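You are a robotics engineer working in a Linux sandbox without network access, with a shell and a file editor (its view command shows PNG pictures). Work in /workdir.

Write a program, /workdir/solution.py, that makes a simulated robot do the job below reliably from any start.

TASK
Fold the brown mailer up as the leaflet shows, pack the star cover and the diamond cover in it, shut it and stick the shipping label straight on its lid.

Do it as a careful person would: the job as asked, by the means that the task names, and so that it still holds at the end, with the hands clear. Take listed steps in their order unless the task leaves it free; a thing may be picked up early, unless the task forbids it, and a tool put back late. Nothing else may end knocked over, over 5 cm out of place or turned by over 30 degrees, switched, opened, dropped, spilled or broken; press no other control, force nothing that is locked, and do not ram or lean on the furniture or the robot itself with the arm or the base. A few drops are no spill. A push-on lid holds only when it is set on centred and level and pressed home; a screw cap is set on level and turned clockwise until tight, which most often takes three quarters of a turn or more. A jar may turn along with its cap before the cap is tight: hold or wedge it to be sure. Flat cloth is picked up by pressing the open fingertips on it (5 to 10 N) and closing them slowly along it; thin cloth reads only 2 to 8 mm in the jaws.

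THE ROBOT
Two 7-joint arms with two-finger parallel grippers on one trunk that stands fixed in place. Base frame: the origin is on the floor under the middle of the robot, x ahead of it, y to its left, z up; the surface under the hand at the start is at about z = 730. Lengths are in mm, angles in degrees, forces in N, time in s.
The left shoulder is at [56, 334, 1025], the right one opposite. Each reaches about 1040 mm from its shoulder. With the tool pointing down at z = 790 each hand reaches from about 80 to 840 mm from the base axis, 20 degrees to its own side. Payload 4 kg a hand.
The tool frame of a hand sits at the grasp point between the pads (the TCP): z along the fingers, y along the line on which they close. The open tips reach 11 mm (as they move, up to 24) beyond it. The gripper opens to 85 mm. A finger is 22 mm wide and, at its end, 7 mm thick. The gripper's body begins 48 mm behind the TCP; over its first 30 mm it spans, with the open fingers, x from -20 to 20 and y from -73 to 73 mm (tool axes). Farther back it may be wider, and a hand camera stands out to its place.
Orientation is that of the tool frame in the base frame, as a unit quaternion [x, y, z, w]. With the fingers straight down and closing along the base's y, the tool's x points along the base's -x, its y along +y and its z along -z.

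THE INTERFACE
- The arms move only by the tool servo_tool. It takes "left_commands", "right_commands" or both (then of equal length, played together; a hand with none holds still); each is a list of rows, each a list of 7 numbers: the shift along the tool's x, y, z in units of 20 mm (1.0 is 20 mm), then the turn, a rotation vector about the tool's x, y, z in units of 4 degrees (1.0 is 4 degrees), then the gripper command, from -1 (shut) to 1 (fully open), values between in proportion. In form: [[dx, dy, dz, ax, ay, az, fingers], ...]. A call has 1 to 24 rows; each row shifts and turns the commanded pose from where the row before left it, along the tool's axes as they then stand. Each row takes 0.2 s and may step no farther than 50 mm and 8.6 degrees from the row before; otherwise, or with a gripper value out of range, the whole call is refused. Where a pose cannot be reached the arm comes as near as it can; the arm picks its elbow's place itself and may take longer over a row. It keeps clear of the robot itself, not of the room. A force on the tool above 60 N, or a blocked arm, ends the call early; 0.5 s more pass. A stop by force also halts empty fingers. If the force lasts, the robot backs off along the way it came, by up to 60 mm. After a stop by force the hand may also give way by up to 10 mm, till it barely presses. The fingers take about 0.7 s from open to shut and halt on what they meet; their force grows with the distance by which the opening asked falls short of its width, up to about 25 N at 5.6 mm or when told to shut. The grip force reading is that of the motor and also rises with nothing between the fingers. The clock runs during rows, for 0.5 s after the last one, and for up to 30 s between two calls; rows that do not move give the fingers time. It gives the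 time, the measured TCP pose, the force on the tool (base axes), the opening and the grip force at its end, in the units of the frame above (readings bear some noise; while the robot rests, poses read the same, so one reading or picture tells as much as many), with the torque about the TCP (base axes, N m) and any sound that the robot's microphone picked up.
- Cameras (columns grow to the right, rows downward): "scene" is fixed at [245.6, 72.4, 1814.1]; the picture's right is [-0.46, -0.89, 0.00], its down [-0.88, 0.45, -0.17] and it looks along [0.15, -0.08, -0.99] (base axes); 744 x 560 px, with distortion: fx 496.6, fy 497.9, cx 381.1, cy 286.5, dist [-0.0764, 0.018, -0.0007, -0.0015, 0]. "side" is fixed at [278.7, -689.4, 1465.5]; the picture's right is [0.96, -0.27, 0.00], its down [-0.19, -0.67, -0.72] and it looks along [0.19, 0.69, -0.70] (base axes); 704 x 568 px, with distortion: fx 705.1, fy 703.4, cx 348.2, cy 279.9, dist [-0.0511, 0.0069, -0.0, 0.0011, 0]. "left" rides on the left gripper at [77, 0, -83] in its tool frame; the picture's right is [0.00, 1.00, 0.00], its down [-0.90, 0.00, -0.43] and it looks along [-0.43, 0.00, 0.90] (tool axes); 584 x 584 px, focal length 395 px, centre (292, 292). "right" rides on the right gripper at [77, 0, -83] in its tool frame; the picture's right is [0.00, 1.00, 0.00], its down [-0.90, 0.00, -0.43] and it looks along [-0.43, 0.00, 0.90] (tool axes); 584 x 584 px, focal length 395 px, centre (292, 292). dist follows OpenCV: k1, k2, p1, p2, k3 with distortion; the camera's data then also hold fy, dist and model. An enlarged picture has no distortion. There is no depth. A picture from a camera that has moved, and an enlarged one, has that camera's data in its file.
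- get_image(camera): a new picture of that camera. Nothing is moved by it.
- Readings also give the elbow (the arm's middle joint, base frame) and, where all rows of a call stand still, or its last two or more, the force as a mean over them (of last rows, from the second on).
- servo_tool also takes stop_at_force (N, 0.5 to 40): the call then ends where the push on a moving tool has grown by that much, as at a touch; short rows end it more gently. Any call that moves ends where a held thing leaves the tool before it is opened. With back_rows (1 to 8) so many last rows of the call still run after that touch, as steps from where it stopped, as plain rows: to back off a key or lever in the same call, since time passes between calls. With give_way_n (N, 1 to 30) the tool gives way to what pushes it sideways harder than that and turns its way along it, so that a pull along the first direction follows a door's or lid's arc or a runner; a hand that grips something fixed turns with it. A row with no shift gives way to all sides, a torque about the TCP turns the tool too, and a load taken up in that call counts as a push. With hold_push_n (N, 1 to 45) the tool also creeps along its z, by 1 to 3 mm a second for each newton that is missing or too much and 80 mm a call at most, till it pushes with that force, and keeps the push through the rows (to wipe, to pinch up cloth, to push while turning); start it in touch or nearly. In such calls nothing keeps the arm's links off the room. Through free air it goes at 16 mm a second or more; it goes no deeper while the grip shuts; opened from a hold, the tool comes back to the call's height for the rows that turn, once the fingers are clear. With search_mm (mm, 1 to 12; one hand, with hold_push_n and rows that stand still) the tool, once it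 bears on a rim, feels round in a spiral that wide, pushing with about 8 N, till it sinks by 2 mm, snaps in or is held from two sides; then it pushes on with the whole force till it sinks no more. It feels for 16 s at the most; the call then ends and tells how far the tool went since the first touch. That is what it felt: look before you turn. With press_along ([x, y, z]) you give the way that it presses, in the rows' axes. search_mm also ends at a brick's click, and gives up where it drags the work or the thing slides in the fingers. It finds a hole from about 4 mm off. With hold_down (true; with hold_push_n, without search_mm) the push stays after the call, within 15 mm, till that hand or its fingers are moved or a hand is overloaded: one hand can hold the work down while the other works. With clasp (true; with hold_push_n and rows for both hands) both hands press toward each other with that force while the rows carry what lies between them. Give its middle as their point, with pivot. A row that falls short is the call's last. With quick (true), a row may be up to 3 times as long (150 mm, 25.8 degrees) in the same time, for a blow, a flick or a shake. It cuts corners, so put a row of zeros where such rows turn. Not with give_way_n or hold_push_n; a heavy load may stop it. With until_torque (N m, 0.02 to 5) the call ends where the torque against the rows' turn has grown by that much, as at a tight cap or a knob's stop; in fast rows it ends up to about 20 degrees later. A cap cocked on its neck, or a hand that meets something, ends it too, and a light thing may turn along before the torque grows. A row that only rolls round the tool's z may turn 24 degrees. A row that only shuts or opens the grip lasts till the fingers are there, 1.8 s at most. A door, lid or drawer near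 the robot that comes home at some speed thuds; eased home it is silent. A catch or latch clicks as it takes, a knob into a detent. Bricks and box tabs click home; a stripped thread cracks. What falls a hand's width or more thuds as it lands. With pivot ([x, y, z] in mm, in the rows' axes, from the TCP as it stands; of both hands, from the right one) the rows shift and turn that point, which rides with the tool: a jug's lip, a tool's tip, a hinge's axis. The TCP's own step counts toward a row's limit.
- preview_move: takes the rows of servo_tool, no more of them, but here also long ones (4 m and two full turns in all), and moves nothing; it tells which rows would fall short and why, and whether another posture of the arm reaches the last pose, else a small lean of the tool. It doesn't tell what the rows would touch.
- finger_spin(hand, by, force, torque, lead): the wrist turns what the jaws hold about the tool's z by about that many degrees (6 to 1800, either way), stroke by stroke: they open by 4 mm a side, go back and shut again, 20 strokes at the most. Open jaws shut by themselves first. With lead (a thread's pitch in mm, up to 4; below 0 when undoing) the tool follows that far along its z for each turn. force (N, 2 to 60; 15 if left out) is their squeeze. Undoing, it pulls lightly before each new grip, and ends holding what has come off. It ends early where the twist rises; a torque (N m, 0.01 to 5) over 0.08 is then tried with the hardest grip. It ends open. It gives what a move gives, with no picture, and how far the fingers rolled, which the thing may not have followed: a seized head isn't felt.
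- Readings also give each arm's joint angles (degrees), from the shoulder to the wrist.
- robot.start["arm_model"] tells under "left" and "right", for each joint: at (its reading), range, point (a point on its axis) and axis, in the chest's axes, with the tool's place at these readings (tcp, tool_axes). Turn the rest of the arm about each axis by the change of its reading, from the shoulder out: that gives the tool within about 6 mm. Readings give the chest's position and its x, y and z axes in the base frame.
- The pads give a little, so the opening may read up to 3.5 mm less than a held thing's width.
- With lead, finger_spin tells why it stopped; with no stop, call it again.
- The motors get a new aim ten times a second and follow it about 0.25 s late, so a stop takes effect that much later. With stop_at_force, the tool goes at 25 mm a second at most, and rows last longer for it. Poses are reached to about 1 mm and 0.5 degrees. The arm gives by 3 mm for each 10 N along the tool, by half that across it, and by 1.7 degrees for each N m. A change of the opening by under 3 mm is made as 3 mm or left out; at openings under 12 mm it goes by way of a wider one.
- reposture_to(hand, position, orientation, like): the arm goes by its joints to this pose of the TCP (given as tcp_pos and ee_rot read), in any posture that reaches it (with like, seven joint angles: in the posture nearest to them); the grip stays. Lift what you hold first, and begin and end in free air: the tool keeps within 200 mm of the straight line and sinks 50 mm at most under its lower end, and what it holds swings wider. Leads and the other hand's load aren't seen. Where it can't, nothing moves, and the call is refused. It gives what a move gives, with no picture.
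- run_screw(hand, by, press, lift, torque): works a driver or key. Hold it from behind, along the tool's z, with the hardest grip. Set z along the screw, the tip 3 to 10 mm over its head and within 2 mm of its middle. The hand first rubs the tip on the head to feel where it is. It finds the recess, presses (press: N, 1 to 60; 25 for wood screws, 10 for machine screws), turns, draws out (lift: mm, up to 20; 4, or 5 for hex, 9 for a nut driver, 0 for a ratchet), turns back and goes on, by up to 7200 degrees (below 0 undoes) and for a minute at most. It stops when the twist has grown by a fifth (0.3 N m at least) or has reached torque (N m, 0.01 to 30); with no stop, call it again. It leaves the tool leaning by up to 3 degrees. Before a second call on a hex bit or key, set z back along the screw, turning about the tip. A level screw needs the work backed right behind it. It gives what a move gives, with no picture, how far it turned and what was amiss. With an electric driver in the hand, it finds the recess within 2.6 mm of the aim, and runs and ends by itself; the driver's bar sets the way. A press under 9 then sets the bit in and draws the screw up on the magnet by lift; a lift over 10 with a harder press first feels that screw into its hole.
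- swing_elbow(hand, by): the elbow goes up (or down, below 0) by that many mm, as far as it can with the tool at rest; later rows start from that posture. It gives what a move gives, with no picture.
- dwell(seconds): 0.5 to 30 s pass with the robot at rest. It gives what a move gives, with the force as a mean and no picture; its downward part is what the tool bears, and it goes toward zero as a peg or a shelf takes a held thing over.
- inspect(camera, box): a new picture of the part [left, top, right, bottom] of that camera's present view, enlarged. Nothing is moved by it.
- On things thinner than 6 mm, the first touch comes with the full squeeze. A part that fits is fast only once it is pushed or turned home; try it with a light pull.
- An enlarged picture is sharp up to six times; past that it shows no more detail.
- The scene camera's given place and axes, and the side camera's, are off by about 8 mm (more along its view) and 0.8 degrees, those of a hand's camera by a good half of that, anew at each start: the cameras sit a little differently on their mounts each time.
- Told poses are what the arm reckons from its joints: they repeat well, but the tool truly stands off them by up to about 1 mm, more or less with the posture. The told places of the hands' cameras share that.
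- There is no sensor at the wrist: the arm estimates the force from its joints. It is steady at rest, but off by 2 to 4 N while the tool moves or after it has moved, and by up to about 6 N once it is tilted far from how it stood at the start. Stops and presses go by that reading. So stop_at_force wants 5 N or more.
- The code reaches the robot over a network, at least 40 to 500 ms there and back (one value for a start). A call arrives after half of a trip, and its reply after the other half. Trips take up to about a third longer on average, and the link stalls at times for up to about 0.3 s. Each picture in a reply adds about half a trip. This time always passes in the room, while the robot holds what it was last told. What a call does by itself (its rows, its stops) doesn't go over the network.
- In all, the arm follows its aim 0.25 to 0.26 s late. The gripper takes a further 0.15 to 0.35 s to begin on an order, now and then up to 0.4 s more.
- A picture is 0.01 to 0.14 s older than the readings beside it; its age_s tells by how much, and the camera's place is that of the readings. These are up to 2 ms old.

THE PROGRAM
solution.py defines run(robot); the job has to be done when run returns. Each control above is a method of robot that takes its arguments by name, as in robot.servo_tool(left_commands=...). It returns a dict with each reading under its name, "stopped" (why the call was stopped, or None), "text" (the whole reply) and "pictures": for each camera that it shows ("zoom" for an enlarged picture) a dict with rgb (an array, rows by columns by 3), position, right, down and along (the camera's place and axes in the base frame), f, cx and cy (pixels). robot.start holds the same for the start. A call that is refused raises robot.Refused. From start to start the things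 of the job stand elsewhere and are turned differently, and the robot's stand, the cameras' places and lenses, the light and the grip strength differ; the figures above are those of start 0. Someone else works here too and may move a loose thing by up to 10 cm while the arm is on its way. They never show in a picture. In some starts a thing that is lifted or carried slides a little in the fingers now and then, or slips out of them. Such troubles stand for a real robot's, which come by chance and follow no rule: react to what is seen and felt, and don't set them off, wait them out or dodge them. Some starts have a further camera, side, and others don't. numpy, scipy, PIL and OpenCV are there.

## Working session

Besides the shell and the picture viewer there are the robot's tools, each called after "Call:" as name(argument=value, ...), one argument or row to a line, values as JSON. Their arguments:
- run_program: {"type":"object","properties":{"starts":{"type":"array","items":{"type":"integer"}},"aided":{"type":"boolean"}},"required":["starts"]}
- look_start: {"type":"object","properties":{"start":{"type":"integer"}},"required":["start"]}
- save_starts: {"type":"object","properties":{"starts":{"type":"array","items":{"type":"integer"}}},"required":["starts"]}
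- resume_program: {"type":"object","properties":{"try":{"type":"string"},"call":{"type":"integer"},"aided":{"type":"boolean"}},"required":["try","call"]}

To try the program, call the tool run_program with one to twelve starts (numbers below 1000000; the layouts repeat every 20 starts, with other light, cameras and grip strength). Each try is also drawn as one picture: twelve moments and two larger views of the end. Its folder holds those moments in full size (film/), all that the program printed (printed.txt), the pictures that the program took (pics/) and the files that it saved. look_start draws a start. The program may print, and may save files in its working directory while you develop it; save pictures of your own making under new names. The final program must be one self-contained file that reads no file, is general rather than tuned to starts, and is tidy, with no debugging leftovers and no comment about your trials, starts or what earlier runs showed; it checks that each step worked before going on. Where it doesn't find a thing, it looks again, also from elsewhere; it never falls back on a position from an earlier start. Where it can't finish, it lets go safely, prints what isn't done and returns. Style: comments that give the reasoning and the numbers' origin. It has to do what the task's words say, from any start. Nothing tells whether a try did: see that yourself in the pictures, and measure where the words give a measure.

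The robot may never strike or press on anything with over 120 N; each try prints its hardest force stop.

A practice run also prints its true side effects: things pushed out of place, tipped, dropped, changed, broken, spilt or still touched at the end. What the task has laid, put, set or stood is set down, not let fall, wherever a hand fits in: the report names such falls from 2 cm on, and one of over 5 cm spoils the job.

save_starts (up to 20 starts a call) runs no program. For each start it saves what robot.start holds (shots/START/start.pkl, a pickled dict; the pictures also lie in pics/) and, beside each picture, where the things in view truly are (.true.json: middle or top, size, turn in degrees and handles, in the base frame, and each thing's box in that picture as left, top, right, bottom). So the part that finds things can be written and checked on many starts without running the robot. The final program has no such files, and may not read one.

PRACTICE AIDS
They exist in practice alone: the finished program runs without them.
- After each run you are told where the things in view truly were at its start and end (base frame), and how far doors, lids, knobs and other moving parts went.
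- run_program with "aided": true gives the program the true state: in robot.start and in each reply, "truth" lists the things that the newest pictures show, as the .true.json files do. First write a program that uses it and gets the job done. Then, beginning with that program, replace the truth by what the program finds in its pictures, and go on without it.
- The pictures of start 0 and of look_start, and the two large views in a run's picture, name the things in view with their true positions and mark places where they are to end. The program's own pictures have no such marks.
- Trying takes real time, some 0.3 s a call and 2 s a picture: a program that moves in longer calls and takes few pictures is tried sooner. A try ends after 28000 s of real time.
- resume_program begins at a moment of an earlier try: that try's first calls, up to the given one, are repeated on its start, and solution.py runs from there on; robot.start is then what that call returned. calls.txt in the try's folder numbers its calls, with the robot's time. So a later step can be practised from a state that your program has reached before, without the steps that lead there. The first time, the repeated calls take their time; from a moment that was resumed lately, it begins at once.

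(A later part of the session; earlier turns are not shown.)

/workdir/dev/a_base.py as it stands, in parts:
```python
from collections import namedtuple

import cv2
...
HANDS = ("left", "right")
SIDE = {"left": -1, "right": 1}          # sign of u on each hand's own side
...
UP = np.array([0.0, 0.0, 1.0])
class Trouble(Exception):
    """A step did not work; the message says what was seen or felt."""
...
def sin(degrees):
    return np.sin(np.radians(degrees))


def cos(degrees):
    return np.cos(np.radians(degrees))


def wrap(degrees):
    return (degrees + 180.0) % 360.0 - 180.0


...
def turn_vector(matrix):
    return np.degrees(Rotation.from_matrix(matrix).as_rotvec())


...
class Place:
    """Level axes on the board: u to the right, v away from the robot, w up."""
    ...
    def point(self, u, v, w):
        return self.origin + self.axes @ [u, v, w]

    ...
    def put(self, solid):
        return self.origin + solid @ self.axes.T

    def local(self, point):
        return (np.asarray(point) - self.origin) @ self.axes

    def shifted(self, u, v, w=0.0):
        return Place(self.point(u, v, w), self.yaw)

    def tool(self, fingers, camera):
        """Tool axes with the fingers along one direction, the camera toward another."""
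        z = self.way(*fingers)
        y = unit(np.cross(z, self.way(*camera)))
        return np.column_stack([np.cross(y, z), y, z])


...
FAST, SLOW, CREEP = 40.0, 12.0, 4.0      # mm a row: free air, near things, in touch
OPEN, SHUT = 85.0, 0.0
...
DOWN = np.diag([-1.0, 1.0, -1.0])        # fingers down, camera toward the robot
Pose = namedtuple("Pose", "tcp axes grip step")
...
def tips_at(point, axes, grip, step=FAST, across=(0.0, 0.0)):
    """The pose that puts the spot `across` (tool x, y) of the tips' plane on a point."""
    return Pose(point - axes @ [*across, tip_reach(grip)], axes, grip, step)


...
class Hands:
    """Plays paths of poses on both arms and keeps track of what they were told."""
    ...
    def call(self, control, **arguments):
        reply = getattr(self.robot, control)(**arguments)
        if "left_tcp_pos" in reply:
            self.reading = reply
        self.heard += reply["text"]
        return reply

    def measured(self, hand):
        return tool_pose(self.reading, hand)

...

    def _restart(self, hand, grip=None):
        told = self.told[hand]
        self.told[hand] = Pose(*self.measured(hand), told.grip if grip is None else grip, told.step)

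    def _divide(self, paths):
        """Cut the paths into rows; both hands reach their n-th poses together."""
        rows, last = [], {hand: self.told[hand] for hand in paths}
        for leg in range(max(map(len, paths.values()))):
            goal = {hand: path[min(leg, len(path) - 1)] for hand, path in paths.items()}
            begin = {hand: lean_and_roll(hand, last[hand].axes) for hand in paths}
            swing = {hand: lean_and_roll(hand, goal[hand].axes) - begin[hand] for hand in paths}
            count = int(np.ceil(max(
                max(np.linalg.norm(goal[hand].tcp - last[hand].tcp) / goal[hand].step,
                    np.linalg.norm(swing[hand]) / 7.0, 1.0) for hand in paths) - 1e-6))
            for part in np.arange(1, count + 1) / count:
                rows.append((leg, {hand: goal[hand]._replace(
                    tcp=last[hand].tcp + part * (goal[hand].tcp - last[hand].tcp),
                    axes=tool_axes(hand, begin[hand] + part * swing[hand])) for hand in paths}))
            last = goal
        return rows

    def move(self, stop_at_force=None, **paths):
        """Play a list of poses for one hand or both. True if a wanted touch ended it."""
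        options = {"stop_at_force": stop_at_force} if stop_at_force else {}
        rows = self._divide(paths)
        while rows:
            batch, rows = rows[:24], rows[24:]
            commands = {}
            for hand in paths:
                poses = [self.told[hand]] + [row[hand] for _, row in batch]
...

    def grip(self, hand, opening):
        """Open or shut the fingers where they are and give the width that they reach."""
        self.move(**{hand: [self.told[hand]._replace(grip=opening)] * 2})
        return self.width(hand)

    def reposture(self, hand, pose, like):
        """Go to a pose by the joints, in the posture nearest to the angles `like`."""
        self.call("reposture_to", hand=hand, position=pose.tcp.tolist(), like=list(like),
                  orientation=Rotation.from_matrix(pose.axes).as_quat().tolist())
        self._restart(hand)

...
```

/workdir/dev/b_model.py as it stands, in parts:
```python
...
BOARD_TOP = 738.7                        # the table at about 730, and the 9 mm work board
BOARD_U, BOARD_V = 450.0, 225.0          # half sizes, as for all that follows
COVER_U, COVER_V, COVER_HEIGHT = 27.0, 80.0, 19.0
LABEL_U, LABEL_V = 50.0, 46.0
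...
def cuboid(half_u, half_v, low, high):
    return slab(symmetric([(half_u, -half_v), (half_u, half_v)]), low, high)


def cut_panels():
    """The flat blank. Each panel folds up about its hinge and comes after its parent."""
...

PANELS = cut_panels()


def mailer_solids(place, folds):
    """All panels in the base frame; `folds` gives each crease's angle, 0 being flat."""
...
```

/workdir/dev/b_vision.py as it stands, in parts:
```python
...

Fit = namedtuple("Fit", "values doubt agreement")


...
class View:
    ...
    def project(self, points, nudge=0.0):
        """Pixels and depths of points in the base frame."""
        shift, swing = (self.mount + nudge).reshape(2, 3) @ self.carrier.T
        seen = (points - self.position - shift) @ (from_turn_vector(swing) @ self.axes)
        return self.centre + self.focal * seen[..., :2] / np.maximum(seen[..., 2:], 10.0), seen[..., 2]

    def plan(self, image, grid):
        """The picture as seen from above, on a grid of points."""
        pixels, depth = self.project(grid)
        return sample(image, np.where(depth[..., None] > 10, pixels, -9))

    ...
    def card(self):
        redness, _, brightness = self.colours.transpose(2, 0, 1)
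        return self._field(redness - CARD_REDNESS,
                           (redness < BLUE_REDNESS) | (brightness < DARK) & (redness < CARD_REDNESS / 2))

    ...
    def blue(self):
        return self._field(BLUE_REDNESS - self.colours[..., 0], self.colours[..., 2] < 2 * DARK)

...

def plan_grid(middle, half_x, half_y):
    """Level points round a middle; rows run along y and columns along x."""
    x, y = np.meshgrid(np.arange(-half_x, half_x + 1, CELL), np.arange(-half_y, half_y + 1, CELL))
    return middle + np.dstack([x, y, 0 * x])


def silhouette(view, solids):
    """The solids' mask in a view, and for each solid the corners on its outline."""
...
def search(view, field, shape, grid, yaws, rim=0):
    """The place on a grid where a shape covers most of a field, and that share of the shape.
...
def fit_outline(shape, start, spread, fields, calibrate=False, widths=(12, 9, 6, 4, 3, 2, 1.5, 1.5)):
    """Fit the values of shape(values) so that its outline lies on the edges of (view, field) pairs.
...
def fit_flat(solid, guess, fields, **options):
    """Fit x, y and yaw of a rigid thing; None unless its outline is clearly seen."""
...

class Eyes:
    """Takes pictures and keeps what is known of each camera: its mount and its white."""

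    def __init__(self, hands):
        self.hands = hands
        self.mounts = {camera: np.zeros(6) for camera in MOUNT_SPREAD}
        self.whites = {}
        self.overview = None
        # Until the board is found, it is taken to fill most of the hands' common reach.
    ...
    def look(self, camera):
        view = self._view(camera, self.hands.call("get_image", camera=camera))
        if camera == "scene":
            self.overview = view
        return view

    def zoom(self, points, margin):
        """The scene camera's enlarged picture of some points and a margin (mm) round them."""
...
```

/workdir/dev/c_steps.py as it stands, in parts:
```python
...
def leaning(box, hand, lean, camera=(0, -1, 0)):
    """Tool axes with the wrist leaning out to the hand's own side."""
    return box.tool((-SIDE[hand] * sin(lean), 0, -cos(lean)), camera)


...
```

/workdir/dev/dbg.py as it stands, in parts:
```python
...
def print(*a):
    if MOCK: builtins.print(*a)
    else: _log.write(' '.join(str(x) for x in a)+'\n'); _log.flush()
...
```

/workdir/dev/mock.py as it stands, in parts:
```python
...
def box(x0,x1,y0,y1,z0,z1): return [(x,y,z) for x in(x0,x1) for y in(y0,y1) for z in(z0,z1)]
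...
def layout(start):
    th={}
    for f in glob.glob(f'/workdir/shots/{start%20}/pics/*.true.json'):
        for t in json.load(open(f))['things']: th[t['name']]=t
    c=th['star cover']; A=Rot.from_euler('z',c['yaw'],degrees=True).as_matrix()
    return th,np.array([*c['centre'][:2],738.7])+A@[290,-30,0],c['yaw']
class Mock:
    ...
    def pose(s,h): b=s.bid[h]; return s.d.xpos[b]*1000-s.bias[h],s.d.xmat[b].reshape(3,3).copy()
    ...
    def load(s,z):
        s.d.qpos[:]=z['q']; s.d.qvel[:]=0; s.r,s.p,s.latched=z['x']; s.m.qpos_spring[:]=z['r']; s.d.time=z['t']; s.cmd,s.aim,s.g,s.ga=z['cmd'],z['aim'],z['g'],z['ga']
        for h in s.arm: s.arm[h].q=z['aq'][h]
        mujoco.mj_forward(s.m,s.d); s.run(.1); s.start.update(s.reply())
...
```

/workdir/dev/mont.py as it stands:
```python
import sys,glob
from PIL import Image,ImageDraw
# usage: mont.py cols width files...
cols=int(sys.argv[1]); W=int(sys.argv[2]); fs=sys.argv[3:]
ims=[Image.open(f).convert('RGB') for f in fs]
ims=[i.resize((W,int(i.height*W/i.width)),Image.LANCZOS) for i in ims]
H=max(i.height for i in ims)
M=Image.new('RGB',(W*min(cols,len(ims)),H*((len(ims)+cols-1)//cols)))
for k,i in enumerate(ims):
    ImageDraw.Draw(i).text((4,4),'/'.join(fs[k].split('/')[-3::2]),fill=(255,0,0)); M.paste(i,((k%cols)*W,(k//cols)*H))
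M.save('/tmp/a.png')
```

View /workdir/start0/pics/000_scene.png

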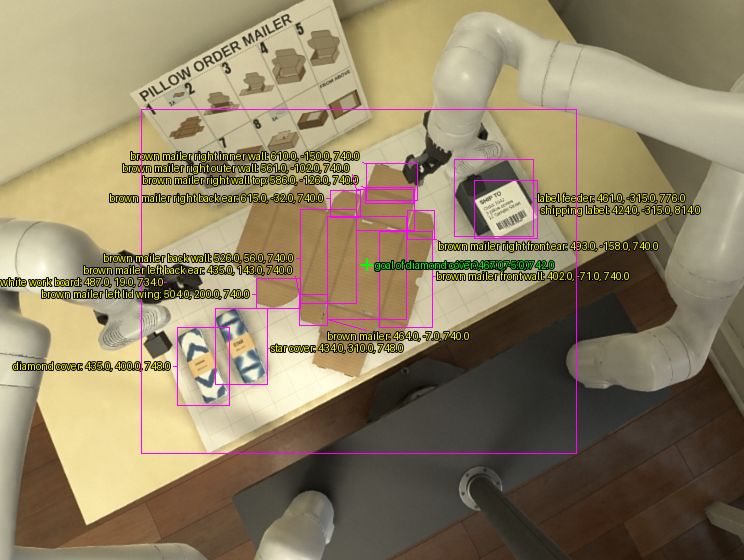

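```bash
cd /workdir; ls runs | head -50; ls runs/002*/pics runs/003*/pics 2>/dev/null | head -40; python3 -c "
import json
for t in json.load(open('shots/3/pics/000_scene.true.json'))['things']: print(t)" | cut -c1-330
```

```text
002_start3
003_start3
004_start3
005_start3
006_start3
007_start7
008_start7
009_start7
010_start7
011_start7
012_start7
013_start10
014_start7
015_start3
016_start3
017_start3
018_start3
019_start3
020_start3
021_start3
022_start3
023_start3
024_start3
025_start3
026_start3
027_start3
028_start3
029_start3
030_start3
031_start3
032_start3
033_start3
034_start3
035_start3
036_start3
037_start3
038_start3
039_start3
040_start3
runs/002_start3/pics:
000_left.json
000_left.png
000_right.json
000_right.png
000_scene.json
000_scene.png
000_side.json
000_side.png
001_zoom.json
001_zoom.png
002_zoom.json
002_zoom.png
003_zoom.json
003_zoom.png
004_zoom.json
004_zoom.png
005_zoom.json
005_zoom.png
006_zoom.json
006_zoom.png
007_zoom.json
007_zoom.png
008_zoom.json
008_zoom.png
009_zoom.json
009_zoom.png
010_zoom.json
010_zoom.png

runs/003_start3/pics:
000_left.json
000_left.png
000_right.json
000_right.png
000_scene.json
000_scene.png
000_side.json
000_side.png
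021_zoom.json
{'name': 'brown mailer', 'centre': [447.0, -30.0, 740.0], 'size': [206.0, 115.0, 3.0], 'yaw': -90.0, 'tilt': 0, 'foot_top_z': [739.0, 742.0], 'box': [353, 279, 458, 351]}
{'name': 'star cover', 'centre': [477.0, 260.0, 748.0], 'size': [54.0, 160.0, 19.0], 'yaw': -90.0, 'tilt': 0, 'foot_top_z': [739.0, 758.0], 'box': [255, 314, 288, 366]}
{'name': 'brown mailer inside', 'top': [451.0, -30.0, 742.0], 'size': [162.0, 88.0], 'yaw': -90.0}
{'name': 'diamond cover', 'centre': [477.0, 350.0, 748.0], 'size': [54.0, 160.0, 19.0], 'yaw': -90.0, 'tilt': 0, 'foot_top_z': [739.0, 758.0], 'box': [210, 298, 246, 376]}
{'name': 'shipping label', 'centre': [471.0, -365.0, 814.0], 'size': [100.0, 92.0, 0.0], 'yaw': -90.0, 'tilt': 0, 'foot_top_z': [813.0, 815.0], 'box': [534, 238, 591, 291]}
{'name': 'brown mailer right back ear', 'centre': [535.0, -155.0, 740.0], 'handles': [[531.0, -175.0, 740.0]], 'moves': 'turns', 'axis': [-1.0, 0.0, 0.0], 'pivot': [537.0, -130.0, 740.0], 'now': 0.0, 'shut_open': [90.0, 0.0], 'box': [438, 251, 467, 278]}
{'name': 'brown mailer left inner wall', 'centre': [447.0, 174.0, 740.0], 'handles': [[447.0, 197.0, 740.0]], 'moves': 'turns', 'axis': [1.0, 0.0, 0.0], 'pivot': [447.0, 143.0, 740.0], 'now': 0.0, 'shut_open': [90.0, 0.0], 'box': [293, 306, 331, 360]}
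{'name': 'brown mailer left wall top', 'centre': [447.0, 140.0, 740.0], 'moves': 'turns', 'axis': [1.0, 0.0, 0.0], 'pivot': [447.0, 136.0, 740.0], 'now': 0.0, 'shut_open': [90.0, 0.0], 'box': [321, 305, 334, 356]}
{'name': 'brown mailer right outer wall', 'centre': [447.0, -165.0, 740.0], 'moves': 'turns', 'axis': [-1.0, 0.0, 0.0], 'pivot': [447.0, -133.0, 740.0], 'now': -0.0, 'shut_open': [90.0, 0.0], 'box': [446, 273, 487, 330]}
{'name': 'brown mailer left back ear', 'centre': [535.0, 95.0, 740.0], 'handles': [[531.0, 115.0, 740.0]], 'moves': 'turns', 'axis': [1.0, 0.0, 0.0], 'pivot': [537.0, 70.0, 740.0], 'now': 0.0, 'shut_open': [90.0, 0.0], 'box': [326, 271, 354, 300]}
{'name': 'brown mailer right lid wing', 'centre': [624.0, -145.0, 740.0], 'handles': [[636.0, -168.0, 740.0]], 'moves': 'turns', 'axis': [-1.0, 0.0, 0.0], 'pivot': [622.0, -122.0, 740.0], 'now': 0.0, 'shut_open': [90.0, 0.0], 'box': [424, 208, 449, 251]}
{'name': 'brown mailer left outer wall', 'centre': [447.0, 105.0, 740.0], 'moves': 'turns', 'axis': [1.0, 0.0, 0.0], 'pivot': [447.0, 73.0, 740.0], 'now': -0.0, 'shut_open': [90.0, 0.0], 'box': [324, 298, 364, 357]}
{'name': 'brown mailer right wall top', 'centre': [447.0, -200.0, 740.0], 'moves': 'turns', 'axis': [-1.0, 0.0, 0.0], 'pivot': [447.0, -196.0, 740.0], 'now': 0.0, 'shut_open': [90.0, 0.0], 'box': [475, 273, 489, 323]}
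{'name': 'brown mailer back wall', 'centre': [536.0, -30.0, 740.0], 'moves': 'turns', 'axis': [0.0, -1.0, 0.0], 'pivot': [505.0, -30.0, 740.0], 'now': -0.0, 'shut_open': [90.0, 0.0], 'box': [348, 252, 444, 298]}
{'name': 'white work board', 'centre': [532.0, -30.0, 734.0], 'size': [900.0, 450.0, 9.0], 'yaw': -90.0, 'tilt': 0, 'foot_top_z': [730.0, 739.0], 'box': [188, 163, 618, 423]}
{'name': 'brown mailer right inner wall', 'centre': [447.0, -234.0, 740.0], 'handles': [[447.0, -257.0, 740.0]], 'moves': 'turns', 'axis': [-1.0, 0.0, 0.0], 'pivot': [447.0, -203.0, 740.0], 'now': 0.0, 'shut_open': [90.0, 0.0], 'box': [477, 269, 516, 322]}
```

```bash
cd /workdir; python3 dev/mont.py 5 250 runs/002_start3/pics/0*_zoom.png
```

```text
(no output)
```

View /tmp/a.png

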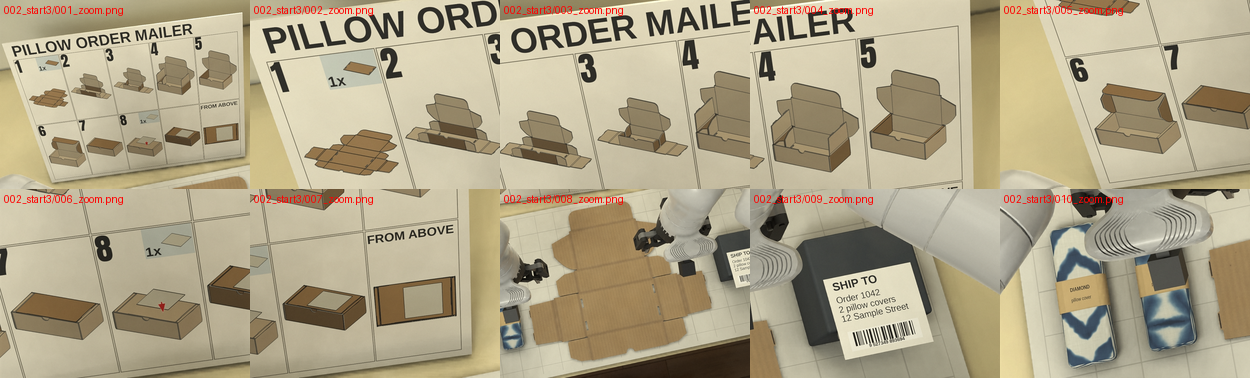

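```bash
cd /workdir; grep -h "reach" runs/*/log.txt | cut -c1-260 | sort | uniq | head; grep -h "stopped:" runs/*/log.txt | sed 's/[0-9]\+/N/g' | sort | uniq -c; for r in 022 030 033; do echo == $r; cat runs/${r}_*/log.txt | cut -c1-170; done
```

```text
    raise Trouble(stopped or "a hand could not reach its pose")
  ! 121 right hand out of reach, approached as far as the arm can: row 9 (row 9: joint 6 at its end (1 is at the shoulder); short by 12.0 mm and 0.0 degrees)
  ! 22 right hand out of reach, approached as far as the arm can: row 11 (row 11: joint 6 at its end (1 is at the shoulder); short by 6.0 mm and 6.0 degrees)
  ! right hand out of reach, approached as far as the arm can: row 3 (row 3: joint 4 at its end (1 is at the shoulder); short by 15.0 mm and 1.0 degrees)
  ! right hand out of reach, approached as far as the arm can: row 8 (row 8: joint 4 at its end (1 is at the shoulder); short by 4.0 mm and 1.0 degrees)
  ! right hand out of reach, approached as far as the arm can: row 9 (row 9: joint 4 at its end (1 is at the shoulder); short by 14.0 mm and 3.0 degrees)
<run_path>.Trouble: a hand could not reach its pose
TROUBLE a hand could not reach its pose
      1   stopped: row N (left hand): the arm was blocked (hand on something outside); the command
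      1   stopped: row N (left hand): the arm was blocked; the commanded pose is now the measured 
      2   stopped: row N (left hand): the held thing left the tool; the commanded pose is now the
      3   stopped: row N (left hand): the held thing left the tool; the commanded pose is now the 
      4   stopped: row N (right hand): the held thing left the tool; the commanded pose is now th
     12   stopped: row N (right hand): the held thing left the tool; the commanded pose is now the
      2   stopped: stopped in row N (left hand): the held thing left the tool; the commanded pose i
      4   stopped: stopped in row N (left hand): the held thing left the tool; the commanded pose is now the measured one
      1   stopped: stopped in row N (right hand): the force on the tool passed its limit at N N (t
      2   stopped: stopped in row N (right hand): the force on the tool passed its limit at N N (the readings are from after the stop); the commanded pose is now the me
      2   stopped: stopped in row N (right hand): the held thing left the tool; the commanded pose is now the measured one
== 022
[11 37s] lifted l:d0,0,0 F-2,-1,-1 w0.0 r:d0,1,0 F1,2,0 w2.7 fw=57 M=[484,-5,806]-90t15 
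[12 38s] under l:d1,0,0 F-3,0,0 w0.0 r:d0,1,0 F1,2,0 w2.7 fw=61 llw=2 M=[485,-6,810]-90t12 
[13 41s] first push l:d3,3,-2 F3,2,-6 w0.0 r:d-1,1,4 F-6,-2,7 w2.7 bw=49 fw=142 lbe=14 lfe=-9 llw=-1 l=-2 rfe=-9 M=[484,-17,756]-90t15 
[14 44s] prop l:d1,1,-1 F-4,1,-2 w0.0 r:d1,0,0 F1,2,2 w3.1 bw=22 fw=90 lfe=-1 low=2 rfe=-1 M=[486,-17,750]-90t9 
[16 50s] pinned l:d0,1,-2 F-3,1,-5 w0.0 r:d0,1,11 F-5,-4,28 w85.7 bw=38 fw=82 lbe=8 llw=3 low=0 l=0 M=[486,-19,740]-91t0 
[17 53s] second push l:d12,4,15 F11,7,24 w0.0 r:d1,2,11 F-5,-3,26 w86.0 bw=142 lbe=-13 llw=1 l=-41 M=[485,-19,740]-91t0 
[19 68s] back up l:d0,1,0 F-2,0,-2 w0.0 r:d0,2,11 F-4,-3,27 w86.0 bw=82 
--- stage 2 ends at call 19
[22 77s] astride l:d0,1,0 F-3,0,-2 w43.9 lbe=139 l=-25 
[23 80s] deep l:d0,0,0 F1,2,-2 w16.3 bw=87 lbe=159 M=[486,-19,740]-91t0 
[24 83s] ear l:d0,0,0 F-2,-1,0 w39.4 bw=83 lbe=87 rbe=-13 M=[486,-19,740]-90t0 
[25 89s] astride l:d0,0,-1 F-1,0,-1 w43.5 fw=80 lfe=139 
[26 92s] deep l:d0,0,-1 F-3,-1,-2 w16.0 fw=87 lfe=159 
[27 96s] ear l:d0,0,-1 F-1,1,-2 w40.8 fw=82 lfe=89 M=[486,-19,740]-91t0 
  stopped: row 4 (right hand): the held thing left the tool; the commanded pose is now the
[30 104s] swapped l:d-1,0,9 F-8,5,19 w53.7 r:d0,0,1 F-1,2,0 w0.0  
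[31 110s] astride r:d0,0,0 F-3,2,1 w43.9 bw=81 rbe=138 
[32 113s] deep r:d0,0,0 F-2,1,0 w16.3 bw=87 rbe=159 
[33 116s] ear r:d0,0,-1 F0,3,0 w40.1 bw=83 rbe=87 
[34 121s] astride r:d1,0,0 F-2,3,1 w44.5 rfe=138 
[35 124s] deep r:d1,1,-1 F-1,2,1 w16.0 fw=87 rfe=159 
[36 127s] ear r:d0,0,-1 F-1,3,0 w40.1 fw=82 rfe=88 M=[487,-19,740]-91t0 
--- stage 3 ends at call 36
  stopped: row 4 (left hand): the held thing left the tool; the commanded pose is now the 
[38 130s] free  
[40 135s] ears pinched l:d0,1,0 F-1,-1,-2 w3.1 lbe=89 
[41 136s] ears down 12 l:d-1,0,9 F-7,-2,16 w3.1 bw=86 fw=85 
[42 137s] ears down 18 l:d-2,0,8 F-10,0,15 w2.7 bw=92 fw=91 
[43 138s] ears down 24 l:d-2,0,13 F-11,2,27 w2.7  
[44 139s] ears down 13 l:d-1,0,2 F-2,-1,1 w2.7 M=[487,-19,741]-91t0 
--- stage 4 ends at call 44
[46 142s] under l:d0,1,2 F-2,0,0 w3.1 r:d-1,0,0 F-1,1,0 w0.0 low=18 M=[487,-13,773]-91t18 
[47 144s] ramp l:d1,1,3 F-3,0,3 w3.1 r:d-1,0,0 F-2,1,1 w0.0 low=6 riw=6 row=44 rwt=6 M=[488,-19,742]-91t1 
[48 148s] turned l:d1,2,3 F0,0,2 w2.7 r:d0,0,1 F0,1,1 w37.7 rbe=89 riw=4 row=71 bw~=92 fw~=93 M=[487,-18,741]-91t0 
[49 149s] roll 105 95 l:d1,1,3 F0,0,2 w2.7 r:d-1,0,1 F-2,2,0 w38.1 rfe=90 row=88 
[50 150s] roll 84 90 l:d1,2,3 F0,-1,3 w2.7 r:d0,0,0 F-2,0,3 w38.1 riw=12 row=90 rwt=25 M=[488,-17,741]-91t0 
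--- stage 5 ends at call 50
[51 151s] roll 70 76 r:d0,-1,1 F-1,1,2 w42.2 rwt=60 M=[488,-17,740]-91t0 
[52 152s] roll 64 60 r:d0,0,4 F-1,0,9 w43.5 riw=29 rwt=66 
[53 154s] g42 w50 r:d0,0,3 F2,-1,6 w43.5 riw=48 
  stopped: row 3 (right hand): the held thing left the tool; the commanded pose is now the
[55 157s] g32 w44 r:d0,1,2 F1,0,5 w32.0 riw=66 
  stopped: row 3 (right hand): the held thing left the tool; the commanded pose is now the
[57 159s] g22 w38 r:d0,0,1 F0,0,4 w22.8 riw=82 rwt=71 M=[488,-18,741]-91t0 
[58 161s] g22 w18 r:d0,0,1 F1,0,2 w22.8 riw=89 rwt=75 
[59 167s] g0.0 w18 r:d-1,0,0 F0,1,0 w9.2 lbe=91 lfe=91 riw=111 rwt=69 M=[487,-17,741]-91t0 
[60 168s] squeezed l:d0,1,4 F0,-2,0 w2.7 r:d-1,0,0 F0,1,0 w9.2 M=[487,-17,740]-91t0 
--- stage 6 ends at call 63
== 030
[51 154s] rolled l:d1,2,4 F0,0,4 w3.1 r:d-1,-1,2 F3,-1,6 w32.3 lbe=90 lfe=90 low=6 rbe=90 rfe=90 riw=91 row=89 rwt=64 bw~=92 fw~=92 M=[490,-17,740]-90t0 
[52 156s] closed l:d1,2,3 F-1,0,4 w3.1 r:d-1,0,0 F2,1,1 w9.9 riw=115 M=[490,-17,741]-90t0 
[53 158s] pressed l:d1,2,3 F0,-2,3 w3.1 r:d0,0,19 F-6,-8,43 w10.5 riw=110 rwt=69 M=[490,-17,740]-90t0 
[55 161s] closed l:d1,1,3 F0,-1,5 w3.1 r:d-1,-1,-1 F2,-2,-1 w9.2 riw=120 rwt=60 M=[489,-18,741]-90t0 
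  ! 56 heard: click, click
[56 164s] opened l:d1,2,3 F0,0,3 w3.1 r:d-2,1,13 F-7,-4,29 w13.6 riw=91 rwt=90 M=[489,-17,740]-90t0 
[57 164s] pressed l:d1,2,3 F0,-1,3 w3.1 r:d-2,1,17 F-10,-6,38 w13.6 riw=89 rwt=92 
[58 166s] seated l:d1,2,3 F0,-1,3 w3.1 r:d-3,0,17 F-9,-8,36 w16.7  
[59 167s] eased l:d1,1,3 F-1,0,5 w3.1 r:d-1,0,0 F0,1,-1 w16.7 M=[489,-18,740]-90t0 
--- stage 6 ends at call 59
[64 178s] under l:d0,1,1 F-2,0,-1 w0.0 r:d-1,0,0 F0,2,1 w9.5 bw=91 fw=91 M=[490,-21,774]-91t19 
[65 179s] ramp l:d0,1,1 F-3,2,-2 w0.0 r:d0,0,3 F2,0,8 w9.5 liw=6 low=44 lwt=6 M=[491,-14,743]-91t1 
[66 183s] turned l:d0,1,1 F-1,1,-1 w37.7 r:d0,0,3 F1,0,6 w9.5 liw=4 low=71 M=[491,-14,742]-91t1 
[67 184s] roll 105 95 l:d0,1,1 F-4,1,-2 w38.1 r:d0,0,3 F1,0,8 w9.5 low=88 
[68 185s] roll 84 90 l:d0,2,1 F-2,3,0 w38.1 r:d0,0,3 F1,0,8 w9.5 liw=13 low=90 lwt=24 M=[491,-15,741]-91t0 
[69 189s] rolled l:d0,1,2 F-1,0,0 w32.0 r:d1,0,3 F2,0,6 w9.5 liw=54 lwt=98 M=[493,-14,741]-92t0 
[70 191s] closed l:d0,0,2 F-3,-5,4 w13.6 r:d0,1,2 F3,1,6 w9.5 liw=104 lwt=71 M=[493,-13,740]-92t0 
[71 194s] pressed l:d0,1,19 F-7,-2,42 w10.9 r:d0,1,2 F5,2,6 w9.5 liw=109 
[73 197s] closed l:d-1,1,0 F0,0,-1 w9.2 r:d0,0,2 F2,0,8 w9.5 M=[491,-14,741]-91t0 
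  ! 74 heard: click, click
[74 200s] opened l:d-3,0,13 F-12,1,28 w13.6 r:d0,0,2 F3,-1,5 w9.5 liw=86 lwt=94 M=[491,-14,740]-91t0 
[75 200s] pressed l:d-3,0,17 F-16,0,38 w13.6 r:d0,0,2 F4,-1,6 w9.5  
[76 202s] seated l:d-3,1,16 F-15,4,38 w16.3 r:d0,0,2 F4,-1,5 w9.5  
[77 203s] eased l:d0,1,0 F-2,1,-4 w16.3 r:d0,0,2 F2,0,6 w9.5 M=[491,-14,741]-91t0 
[79 208s] free l=-25 M=[491,-14,740]-91t0 
--- stage 7 ends at call 79
[81 213s] cover held l:d-1,1,0 F-2,-1,2 w54.1 rwt=90 
[83 220s] cover down l:d1,0,7 F-4,0,10 w54.1 bw=89 
{'star cover': ([492.0, -13.0, 764.0], -1.0), 'diamond cover': ([477.0, 350.0, 748.0], -90.0)}
[85 223s] cover left l:d0,1,0 F0,-2,2 w62.6 M=[494,-14,740]-91t0 
{'star cover': ([493.0, -13.0, 751.0], -1.0), 'diamond cover': ([477.0, 350.0, 748.0], -90.0)}
[87 230s] cover held l:d-1,1,0 F-2,0,3 w54.1 bw~=90 fw~=90 
[89 236s] cover down l:d0,1,-1 F-2,-2,1 w54.1  
{'star cover': ([493.0, -13.0, 751.0], -1.0), 'diamond cover': ([494.0, -12.0, 775.0], -1.0)}
[91 239s] cover left l:d0,1,0 F-4,-2,1 w62.6  
{'star cover': ([493.0, -13.0, 751.0], -1.0), 'diamond cover': ([494.0, -12.0, 770.0], -1.0)}
--- stage 8 ends at call 91
== 033
[77 216s] turned l:d-2,0,1 F0,-4,0 w3.1 r:d0,2,2 F1,3,6 w9.5 fw=91 llw=119 lwt=94 rfe=90 riw=89 row=90 rwt=91 M=[491,-13,740]-91t0 
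[80 225s] left l:d-1,1,1 F-3,1,-2 w59.8 r:d0,1,2 F0,2,5 w9.5 bw=90 llw=65 low=90 M=[491,-13,741]-91t0 
[81 228s] astride l:d-1,1,1 F-4,1,-1 w31.3 r:d0,0,2 F0,1,7 w9.5 liw=86 llw=136 l=-4 M=[490,-14,742]-91t1 
[82 231s] deep l:d-1,0,1 F-2,0,-2 w15.0 r:d-1,0,2 F0,1,7 w9.5 llw=159 
[83 234s] wing l:d-2,1,1 F-3,1,-2 w39.4 r:d-1,1,2 F0,2,8 w9.5 llw=88 M=[490,-13,741]-91t0 
[86 242s] side held l:d0,0,3 F-3,0,5 w9.5 lfe=90 fw~=91 M=[491,-13,740]-91t0 
[92 267s] turned l:d1,0,3 F-2,0,3 w9.5 r:d-2,0,0 F2,-1,0 w2.7 l=-1 rlw=119 M=[492,-14,741]-91t0 
[95 278s] left l:d1,0,3 F-2,-2,2 w9.5 r:d0,0,-1 F-3,2,1 w59.8 rlw=65 
[96 281s] astride l:d0,0,3 F-2,0,5 w9.5 r:d0,-1,0 F-1,0,-1 w31.3 l=-3 rlw=137 M=[491,-13,742]-91t1 
[97 284s] deep l:d0,0,3 F-2,-1,4 w9.5 r:d-1,0,-1 F-2,2,-2 w16.3 rlw=156 
[98 286s] wing l:d0,0,3 F-1,-2,3 w9.5 r:d-1,0,-1 F0,4,-1 w40.5 l=-10 rlw=86 M=[491,-14,741]-91t0 
--- stage 8 ends at call 98
[101 297s] creased l:d1,0,3 F0,-1,5 w9.5 r:d-1,0,3 F3,-2,8 w2.7 bw=88 l=-34 tf=100 M=[492,-14,741]-91t0 
[105 310s] flap free l:d1,0,3 F-1,-2,4 w9.5 r:d-1,0,-1 F1,1,1 w29.9 bw=90 l=-15 tf=56 
--- stage 9 ends at call 107
[109 320s] cover held l:d-2,0,1 F-3,-3,2 w54.1 M=[492,-13,740]-91t0 
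[111 328s] cover down l:d-1,0,-1 F-1,-3,0 w54.1 M=[492,-13,741]-91t0 
[113 333s] cover left l:d-2,0,-1 F0,-3,0 w60.5 M=[495,-13,740]-91t0 
{'star cover': ([493.0, -11.0, 751.0], -1.0), 'diamond cover': ([477.0, 350.0, 748.0], -90.0)}
[115 339s] cover held l:d-2,0,-1 F-2,-1,3 w54.1  
[117 347s] cover down l:d-1,0,-2 F-2,0,0 w54.1  
[119 351s] cover left l:d-2,0,-2 F-2,0,1 w60.5 M=[497,-13,740]-91t0 
{'star cover': ([494.0, -11.0, 751.0], -1.0), 'diamond cover': ([496.0, -11.0, 770.0], -1.0)}
--- stage 10 ends at call 119
[121 360s] pulled l:d-1,0,-2 F0,-2,-1 w60.5 r:d-1,1,1 F-2,-1,4 w75.1 l=51 rlw=88 tf=58 M=[530,-13,740]-90t0 
[123 367s] flap bent l:d2,1,-1 F3,-1,-1 w0.0 r:d-2,0,0 F-3,0,5 w42.8 l=48 tf=121 M=[495,-17,740]-89t0 
[124 369s] flap in l:d1,1,-1 F1,0,0 w0.0 r:d-1,0,0 F1,0,4 w43.2 l=64 M=[493,-17,740]-89t0 
[125 372s] home l:d-1,0,-2 F-3,-3,-1 w0.0 r:d2,1,4 F4,0,10 w61.9 fw=89 l=91 tf=88 M=[490,-18,740]-90t0 
[127 381s] let go l:d-1,0,-1 F-2,-2,-1 w0.0 r:d-2,0,-3 F1,0,-1 w60.5  
[131 384s] end l:d-1,-1,-1 F-1,-1,-2 w85.3 r:d-2,0,-2 F0,1,2 w60.5 fw~=89 
--- stage 11 ends at call 133
```

```bash
cd /workdir/dev; cat > v2.py <<'EOF'
import pickle,time; from mock import layout
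exec(''.join(open(f).read() for f in('a_base.py','b_model.py','b_vision.py')))
class R:
    def __init__(s,st): s.start=st
    def get_image(s,camera): return dict(s.start,text='')
CELL=1.5; rows=[]
for cam in('left','scene'):
  a=[];b=[]
  for s in (1,3,6,9,14,22,27):
    st=pickle.load(open(f'../shots/{s}/start.pkl','rb')); th,O,yaw=layout(s); B=Place(O,yaw)
    E=Eyes(Hands(R(st))); E.ground=plan_grid(B.point(0,85,0),220,440); v=E.look(cam); g=plan_grid(B.point(-335,30,19),110,100)
    a.append(np.nan_to_num(v.plan(st['pictures'][cam]['rgb'].astype(np.float32),g))[...,::-1])
    f=v.plan(v.blue(),g); c=v.plan(v.card(),g); b.append(np.dstack([(f>0)*255,np.isnan(f)*120,(c>0)*255]))
  rows+=[np.hstack(a),np.hstack(b)]
cv2.imwrite('/tmp/a.png',np.vstack(rows).astype(np.uint8))
EOF
python3 v2.py
```

```text
(no output)
```

View /tmp/a.png

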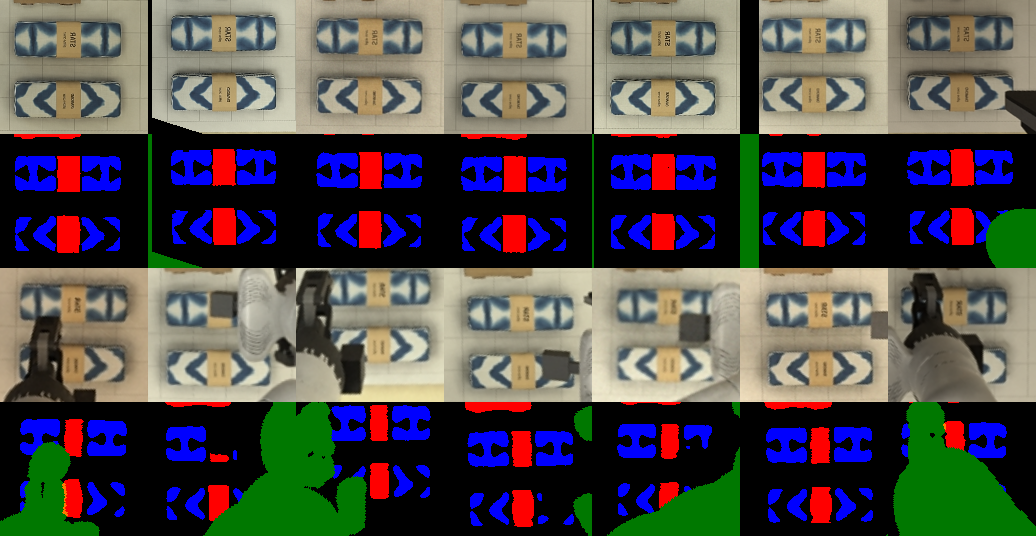

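```bash
cd /workdir/dev; mkdir -p old/v3; cp a_base.py b_vision.py c_steps.py dbg.py e1.py run_dev.py go.sh t.py mock.py old/v3/
python3 - <<'EOF'
s=open('a_base.py').read()
s=s.replace("from collections import namedtuple\n","import re\nfrom collections import namedtuple\n")
a=s.index("    def _restart(self"); b=s.index("    def _divide")
s=s[:a]+'''    def restart(self, hand, grip=None):
        """Count further rows from the measured pose."""
        told = self.told[hand]
        self.told[hand] = Pose(*self.measured(hand), told.grip if grip is None else grip, told.step)

'''+s[b:]
a=s.index("    def move(self"); b=s.index("    def grip(self")
s=s[:a]+'''    def _play(self, rows):
        """Send up to 24 rows; gives the robot's words if it stopped or fell short."""
        commands = {}
        for hand in rows[0]:
            poses = [self.told[hand]] + [row[hand] for row in rows]
            commands[hand + "_commands"] = [
                [*map(float, (new.tcp - old.tcp) @ old.axes / 20.0),
                 *map(float, turn_vector(old.axes.T @ new.axes) / 4.0),
                 float(2.0 * new.grip / OPEN - 1.0)] for old, new in zip(poses, poses[1:])]
        reply = self.call("servo_tool", **commands)
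        self.told.update(rows[-1])
        return reply["stopped"] or "".join(re.findall(r".*out of reach.*", reply["text"]))

    def move(self, **paths):
        """Play a list of poses for one hand or both."""
        rows, hitches = self._divide(paths), 0
        while rows:
            batch, rows = rows[:24], rows[24:]
            hitch = self._play([row for _, row in batch])
            if not hitch:
                continue
            # After a stop the robot counts its rows from where both hands stand,
            # so a hand that was pressing has to be sent to its pose again.
            number = re.search(r"row (\\d+)", hitch)
            leg, row = batch[min(int(number[1]), len(batch)) - 1 if number else -1]
            paths = {hand: paths.get(hand, [self.told[hand]]) for hand in HANDS}
            for hand in HANDS:
                self.restart(hand, row.get(hand, self.told[hand]).grip)
            hitches += 1
            if "out of reach" in hitch:
                # The arm came as near as it can; that will do if the path ends close enough.
                leg += 1
                if leg == max(map(len, paths.values())):
                    if any(np.linalg.norm(paths[hand][-1].tcp - self.told[hand].tcp) > 20 for hand in row):
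                        raise Trouble(hitch)
                    return
            elif "left the tool" not in hitch or hitches > 8:
                # Card that springs off a finger reads like a lost load; any other stop is real.
                raise Trouble(hitch)
            paths = {hand: path[min(leg, len(path) - 1):] for hand, path in paths.items()}
            rows = self._divide(paths)

'''+s[b:]
s=s.replace("self._restart(hand)","self.restart(hand)")
s=s.replace('''    def tool(self, fingers, camera):''','''    def gap(self, other):
        """How far apart two places put a point 100 mm from their middle, at most."""
        return np.linalg.norm(self.origin - other.origin) + 100 * abs(np.radians(wrap(self.yaw - other.yaw)))

    def tool(self, fingers, camera):''')
open('a_base.py','w').write(s)

s=open('b_vision.py').read()
s=s.replace('''def plan_grid(middle, half_x, half_y):
    """Level points round a middle; rows run along y and columns along x."""
    x, y = np.meshgrid(np.arange(-half_x, half_x + 1, CELL), np.arange(-half_y, half_y + 1, CELL))''','''def plan_grid(middle, half_x, half_y, cell=CELL):
    """Level points round a middle; rows run along y and columns along x."""
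    x, y = np.meshgrid(np.arange(-half_x, half_x + 1, cell), np.arange(-half_y, half_y + 1, cell))''')
s=s.replace('''class Eyes:''','''def fit_mailer(place, folds, fields, **options):
    """Fit the mailer's place and its creases, except those known to be flat (0) or locked (90)."""
    loose = [name for name, angle in folds.items() if angle not in (0, 90)]

    def state(values):
        return Place([*values[:2], BOARD_TOP], values[2]), {**folds, **dict(zip(loose, values[3:]))}

    start = [*place.origin[:2], place.yaw] + [folds[name] for name in loose]
    fit = fit_outline(lambda values: mailer_solids(*state(values)), start,
                      [20, 20, 10] + [4] * len(loose), fields, **options)
    return Sighting(*state(fit.values), fit.agreement if max(fit.doubt[:3]) < 1.5 else 0.0)


def scan_crease(place, folds, name, fields):
    """The angle of one crease at which the mailer covers the card in the pictures best."""
    evidence = [np.nan_to_num(np.sign(field)) * (view.project(place.origin)[1] / view.focal[0]) ** 2
                for view, field in fields]

    def score(angle):
        solids = mailer_solids(place, {**folds, name: angle})
        area = sum((silhouette(view, solids)[0] * signs).sum() for (view, _), signs in zip(fields, evidence))
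        # A panel seen against other card adds no area; then the expected angle wins.
        return area - 6.0 * abs(angle - folds[name])

    lowest = -45 if name == "lid" else 5
    return max([folds[name], *range(lowest, 100, 10)], key=score)


def find_covers(view, grid):
    """The covers in a view: each is a tan paper band with a blue pattern at both ends."""
    blue = grid[view.plan(view.blue(), grid) > 0]
    count, patches = cv2.connectedComponents(np.uint8(view.plan(view.card(), grid) > 0))
    cell_area = np.sum((grid[0, 1] - grid[0, 0]) ** 2)
    for patch in range(1, count):
        band = grid[patches == patch]
        # The band is 36 by 54 mm, and more where its side shows.
        if not 1300 < len(band) * cell_area < 3500:
            continue
        places = [Place(band.mean(axis=0), yaw) for yaw in range(0, 180, 3)]
        cloth = max((blue[(abs(place.local(blue)) < [COVER_U + 5, COVER_V + 8, 1]).all(axis=1)]
                     for place in places), key=len)
        middle, size, yaw = cv2.minAreaRect(np.float32(np.vstack([cloth, band])[:, :2]))
        if len(cloth) * cell_area > 1500 and max(size) > 2 * COVER_V - 15:
            yaw += 90 * (size[0] > size[1])
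            yield Place([*middle, BOARD_TOP], yaw % 180 - 180)


class Eyes:''')
s=s.replace('''Fit = namedtuple("Fit", "values doubt agreement")''','''Fit = namedtuple("Fit", "values doubt agreement")
Sighting = namedtuple("Sighting", "place folds agreement")''')
open('b_vision.py','w').write(s)
s=open('b_model.py').read()
s=s.replace('''PANELS = cut_panels()
''','''PANELS = cut_panels()
BOARD = cuboid(BOARD_U, BOARD_V, -9, 0)
LABEL = cuboid(LABEL_U, LABEL_V, -0.3, 0)
''')
open('b_model.py','w').write(s)
EOF
cat > b_bench.py <<'EOF'


# ---------------------------------------------------------------- keeping track

EASY_POSTURE = (-41, 37, -77, 83, 36, 88, 145)      # elbow up and out, the hand pointing down


def leaning(box, hand, lean, camera=(0, -1, 0)):
    """Tool axes with the wrist leaning out to the hand's own side."""
    return box.tool((-SIDE[hand] * sin(lean), 0, -cos(lean)), camera)


def rest_pose(hand):
    """High before its own shoulder, where an arm leaves the scene camera a free view."""
    return Pose(np.array([480.0, -SIDE[hand] * 320.0, 1030.0]), DOWN, OPEN, FAST)


class Bench:
    """The hands, the cameras, and what is known of the board and the mailer on it."""

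    def __init__(self, robot):
        self.hands = Hands(robot)
        self.eyes = Eyes(self.hands)
        self.board = self.box = None
        self.folds = dict.fromkeys(PANELS, 0)
        self.covers_packed = 0

    def lookout(self, hand, farther=0.0):
        """Beside the mailer and clear of it, with the hand's camera on it."""
        square = Place(self.box.origin, self.board.yaw)
        return tips_at(square.point(SIDE[hand] * (230 + farther / 2), 0, 150 + farther),
                       leaning(square, hand, 58, UP), 40)

    def survey(self):
        """Find the board and the blank, and learn the cameras' mounts from the blank's outline."""
        for hand in HANDS:
            self.hands.reposture(hand, rest_pose(hand), EASY_POSTURE)
        scene = self.eyes.look("scene")
        self.board = search(scene, scene.board(), lambda place: [place.put(BOARD)],
                            plan_grid([540, 0, BOARD_TOP], 420, 700), range(-120, -59, 3), rim=5)[0]
        self.eyes.ground = plan_grid(self.board.origin, BOARD_V, BOARD_U)
        self.box = self._search(scene)
        square = Place(self.box.origin, self.board.yaw)
        views = [scene]
        # Three different rolls of each hand tell its camera's offset from the blank's.
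        for (u, v, w), lean, camera in (((150, -40, 170), 0, (0, -1, 0)), ((150, 60, 170), 0, (0, 1, 0)),
                                        ((170, 0, 130), 45, UP)):
            self.hands.move(**{hand: [tips_at(square.point(SIDE[hand] * u, v, w),
                                              leaning(square, hand, lean, camera), SHUT)] for hand in HANDS})
            views += [self.eyes.look(hand) for hand in HANDS]
        self.hands.move(**{hand: [self.lookout(hand)] for hand in HANDS})
        views += self._views()
        blank = fit_mailer(self.box, self.folds, [(view, view.card()) for view in views],
                           calibrate=True, widths=(20, 16, 12, 9, 6, 4, 3, 2, 1.5, 1.5))
        board = fit_flat(BOARD, self.board, [(view, view.board()) for view in views])
        if blank.agreement < 0.8 or board is None:
            for mount in self.eyes.mounts.values():
                mount[:] = 0
            raise Trouble("the pictures do not agree on where the blank and the board lie")
        self.board, self.box = board, blank.place

    def _views(self):
        outline = np.vstack(mailer_solids(self.box, self.folds))
        return [self.eyes.zoom(outline, 50), *map(self.eyes.look, HANDS)]

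    def _search(self, scene):
        # Once a wall is up, the mailer has been squared to the board and is not far from that.
        yaws = self.box.yaw + np.arange(-45, 46, 5) if any(self.folds.values()) else range(0, 360, 5)
        return search(scene, scene.card(), lambda place: mailer_solids(place, self.folds),
                      self.eyes.ground, yaws, rim=3)[0]

    def track(self, doubtful=()):
        """Look for the mailer where it should be. Creases in `doubtful` may stand at any angle."""
        fields = [(view, view.card()) for view in self._views()]
        seen = fit_mailer(self.box, self.folds, fields)
        if doubtful:
            for name in doubtful:
                seen.folds[name] = scan_crease(seen.place, seen.folds, name, fields)
            seen = fit_mailer(seen.place, seen.folds, fields)
        if seen.agreement > 0.55:
            self.box, self.folds = seen.place, seen.folds
        return seen.agreement > 0.55

    def stand_back(self, doubtful=()):
        """Take both hands clear and find the mailer, if need be anywhere on the board."""
        for farther in (0, 0, 40, 80):
            self.hands.move(**{hand: [self.lookout(hand, farther)] for hand in HANDS})
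            for hand in HANDS:
                self.hands.restart(hand)
            if self.track(doubtful):
                return
            self.box = self._search(self.eyes.look("scene"))
        raise Trouble("the mailer is not to be seen")

    def approach(self, **hovers):
        """Take hands to hover(box) and make sure there that the mailer has not been moved meanwhile."""
        for _ in range(3):
            before = self.box
            self.hands.move(**{hand: [hover(before)] for hand, hover in hovers.items()})
            if self.track() and self.box.gap(before) < 15:
                return self.box
            self.stand_back()
        raise Trouble("the mailer is not where it was seen")

    def expect(self, name, low, high=180):
        if not low <= self.folds[name] <= high:
            raise Trouble(f"the {name} stands at {self.folds[name]:.0f} degrees")

    def on_board(self, x, nearest, farthest):
        """The place on the board's middle line that comes closest to a distance x from the robot.

        The limits count from the board's near edge. Sideways, the covers and
        the feeder leave the flat blank 14 mm; that is spent toward y = -40,
        where the right wrist has the most room.
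        """
        edge = self.board.shifted(0, -BOARD_V)
        u, v, _ = edge.local([x, -40, BOARD_TOP])
        return edge.shifted(np.clip(u, -14, 14), np.clip(v, nearest, farthest))
EOF
```

```text
(no output)
```

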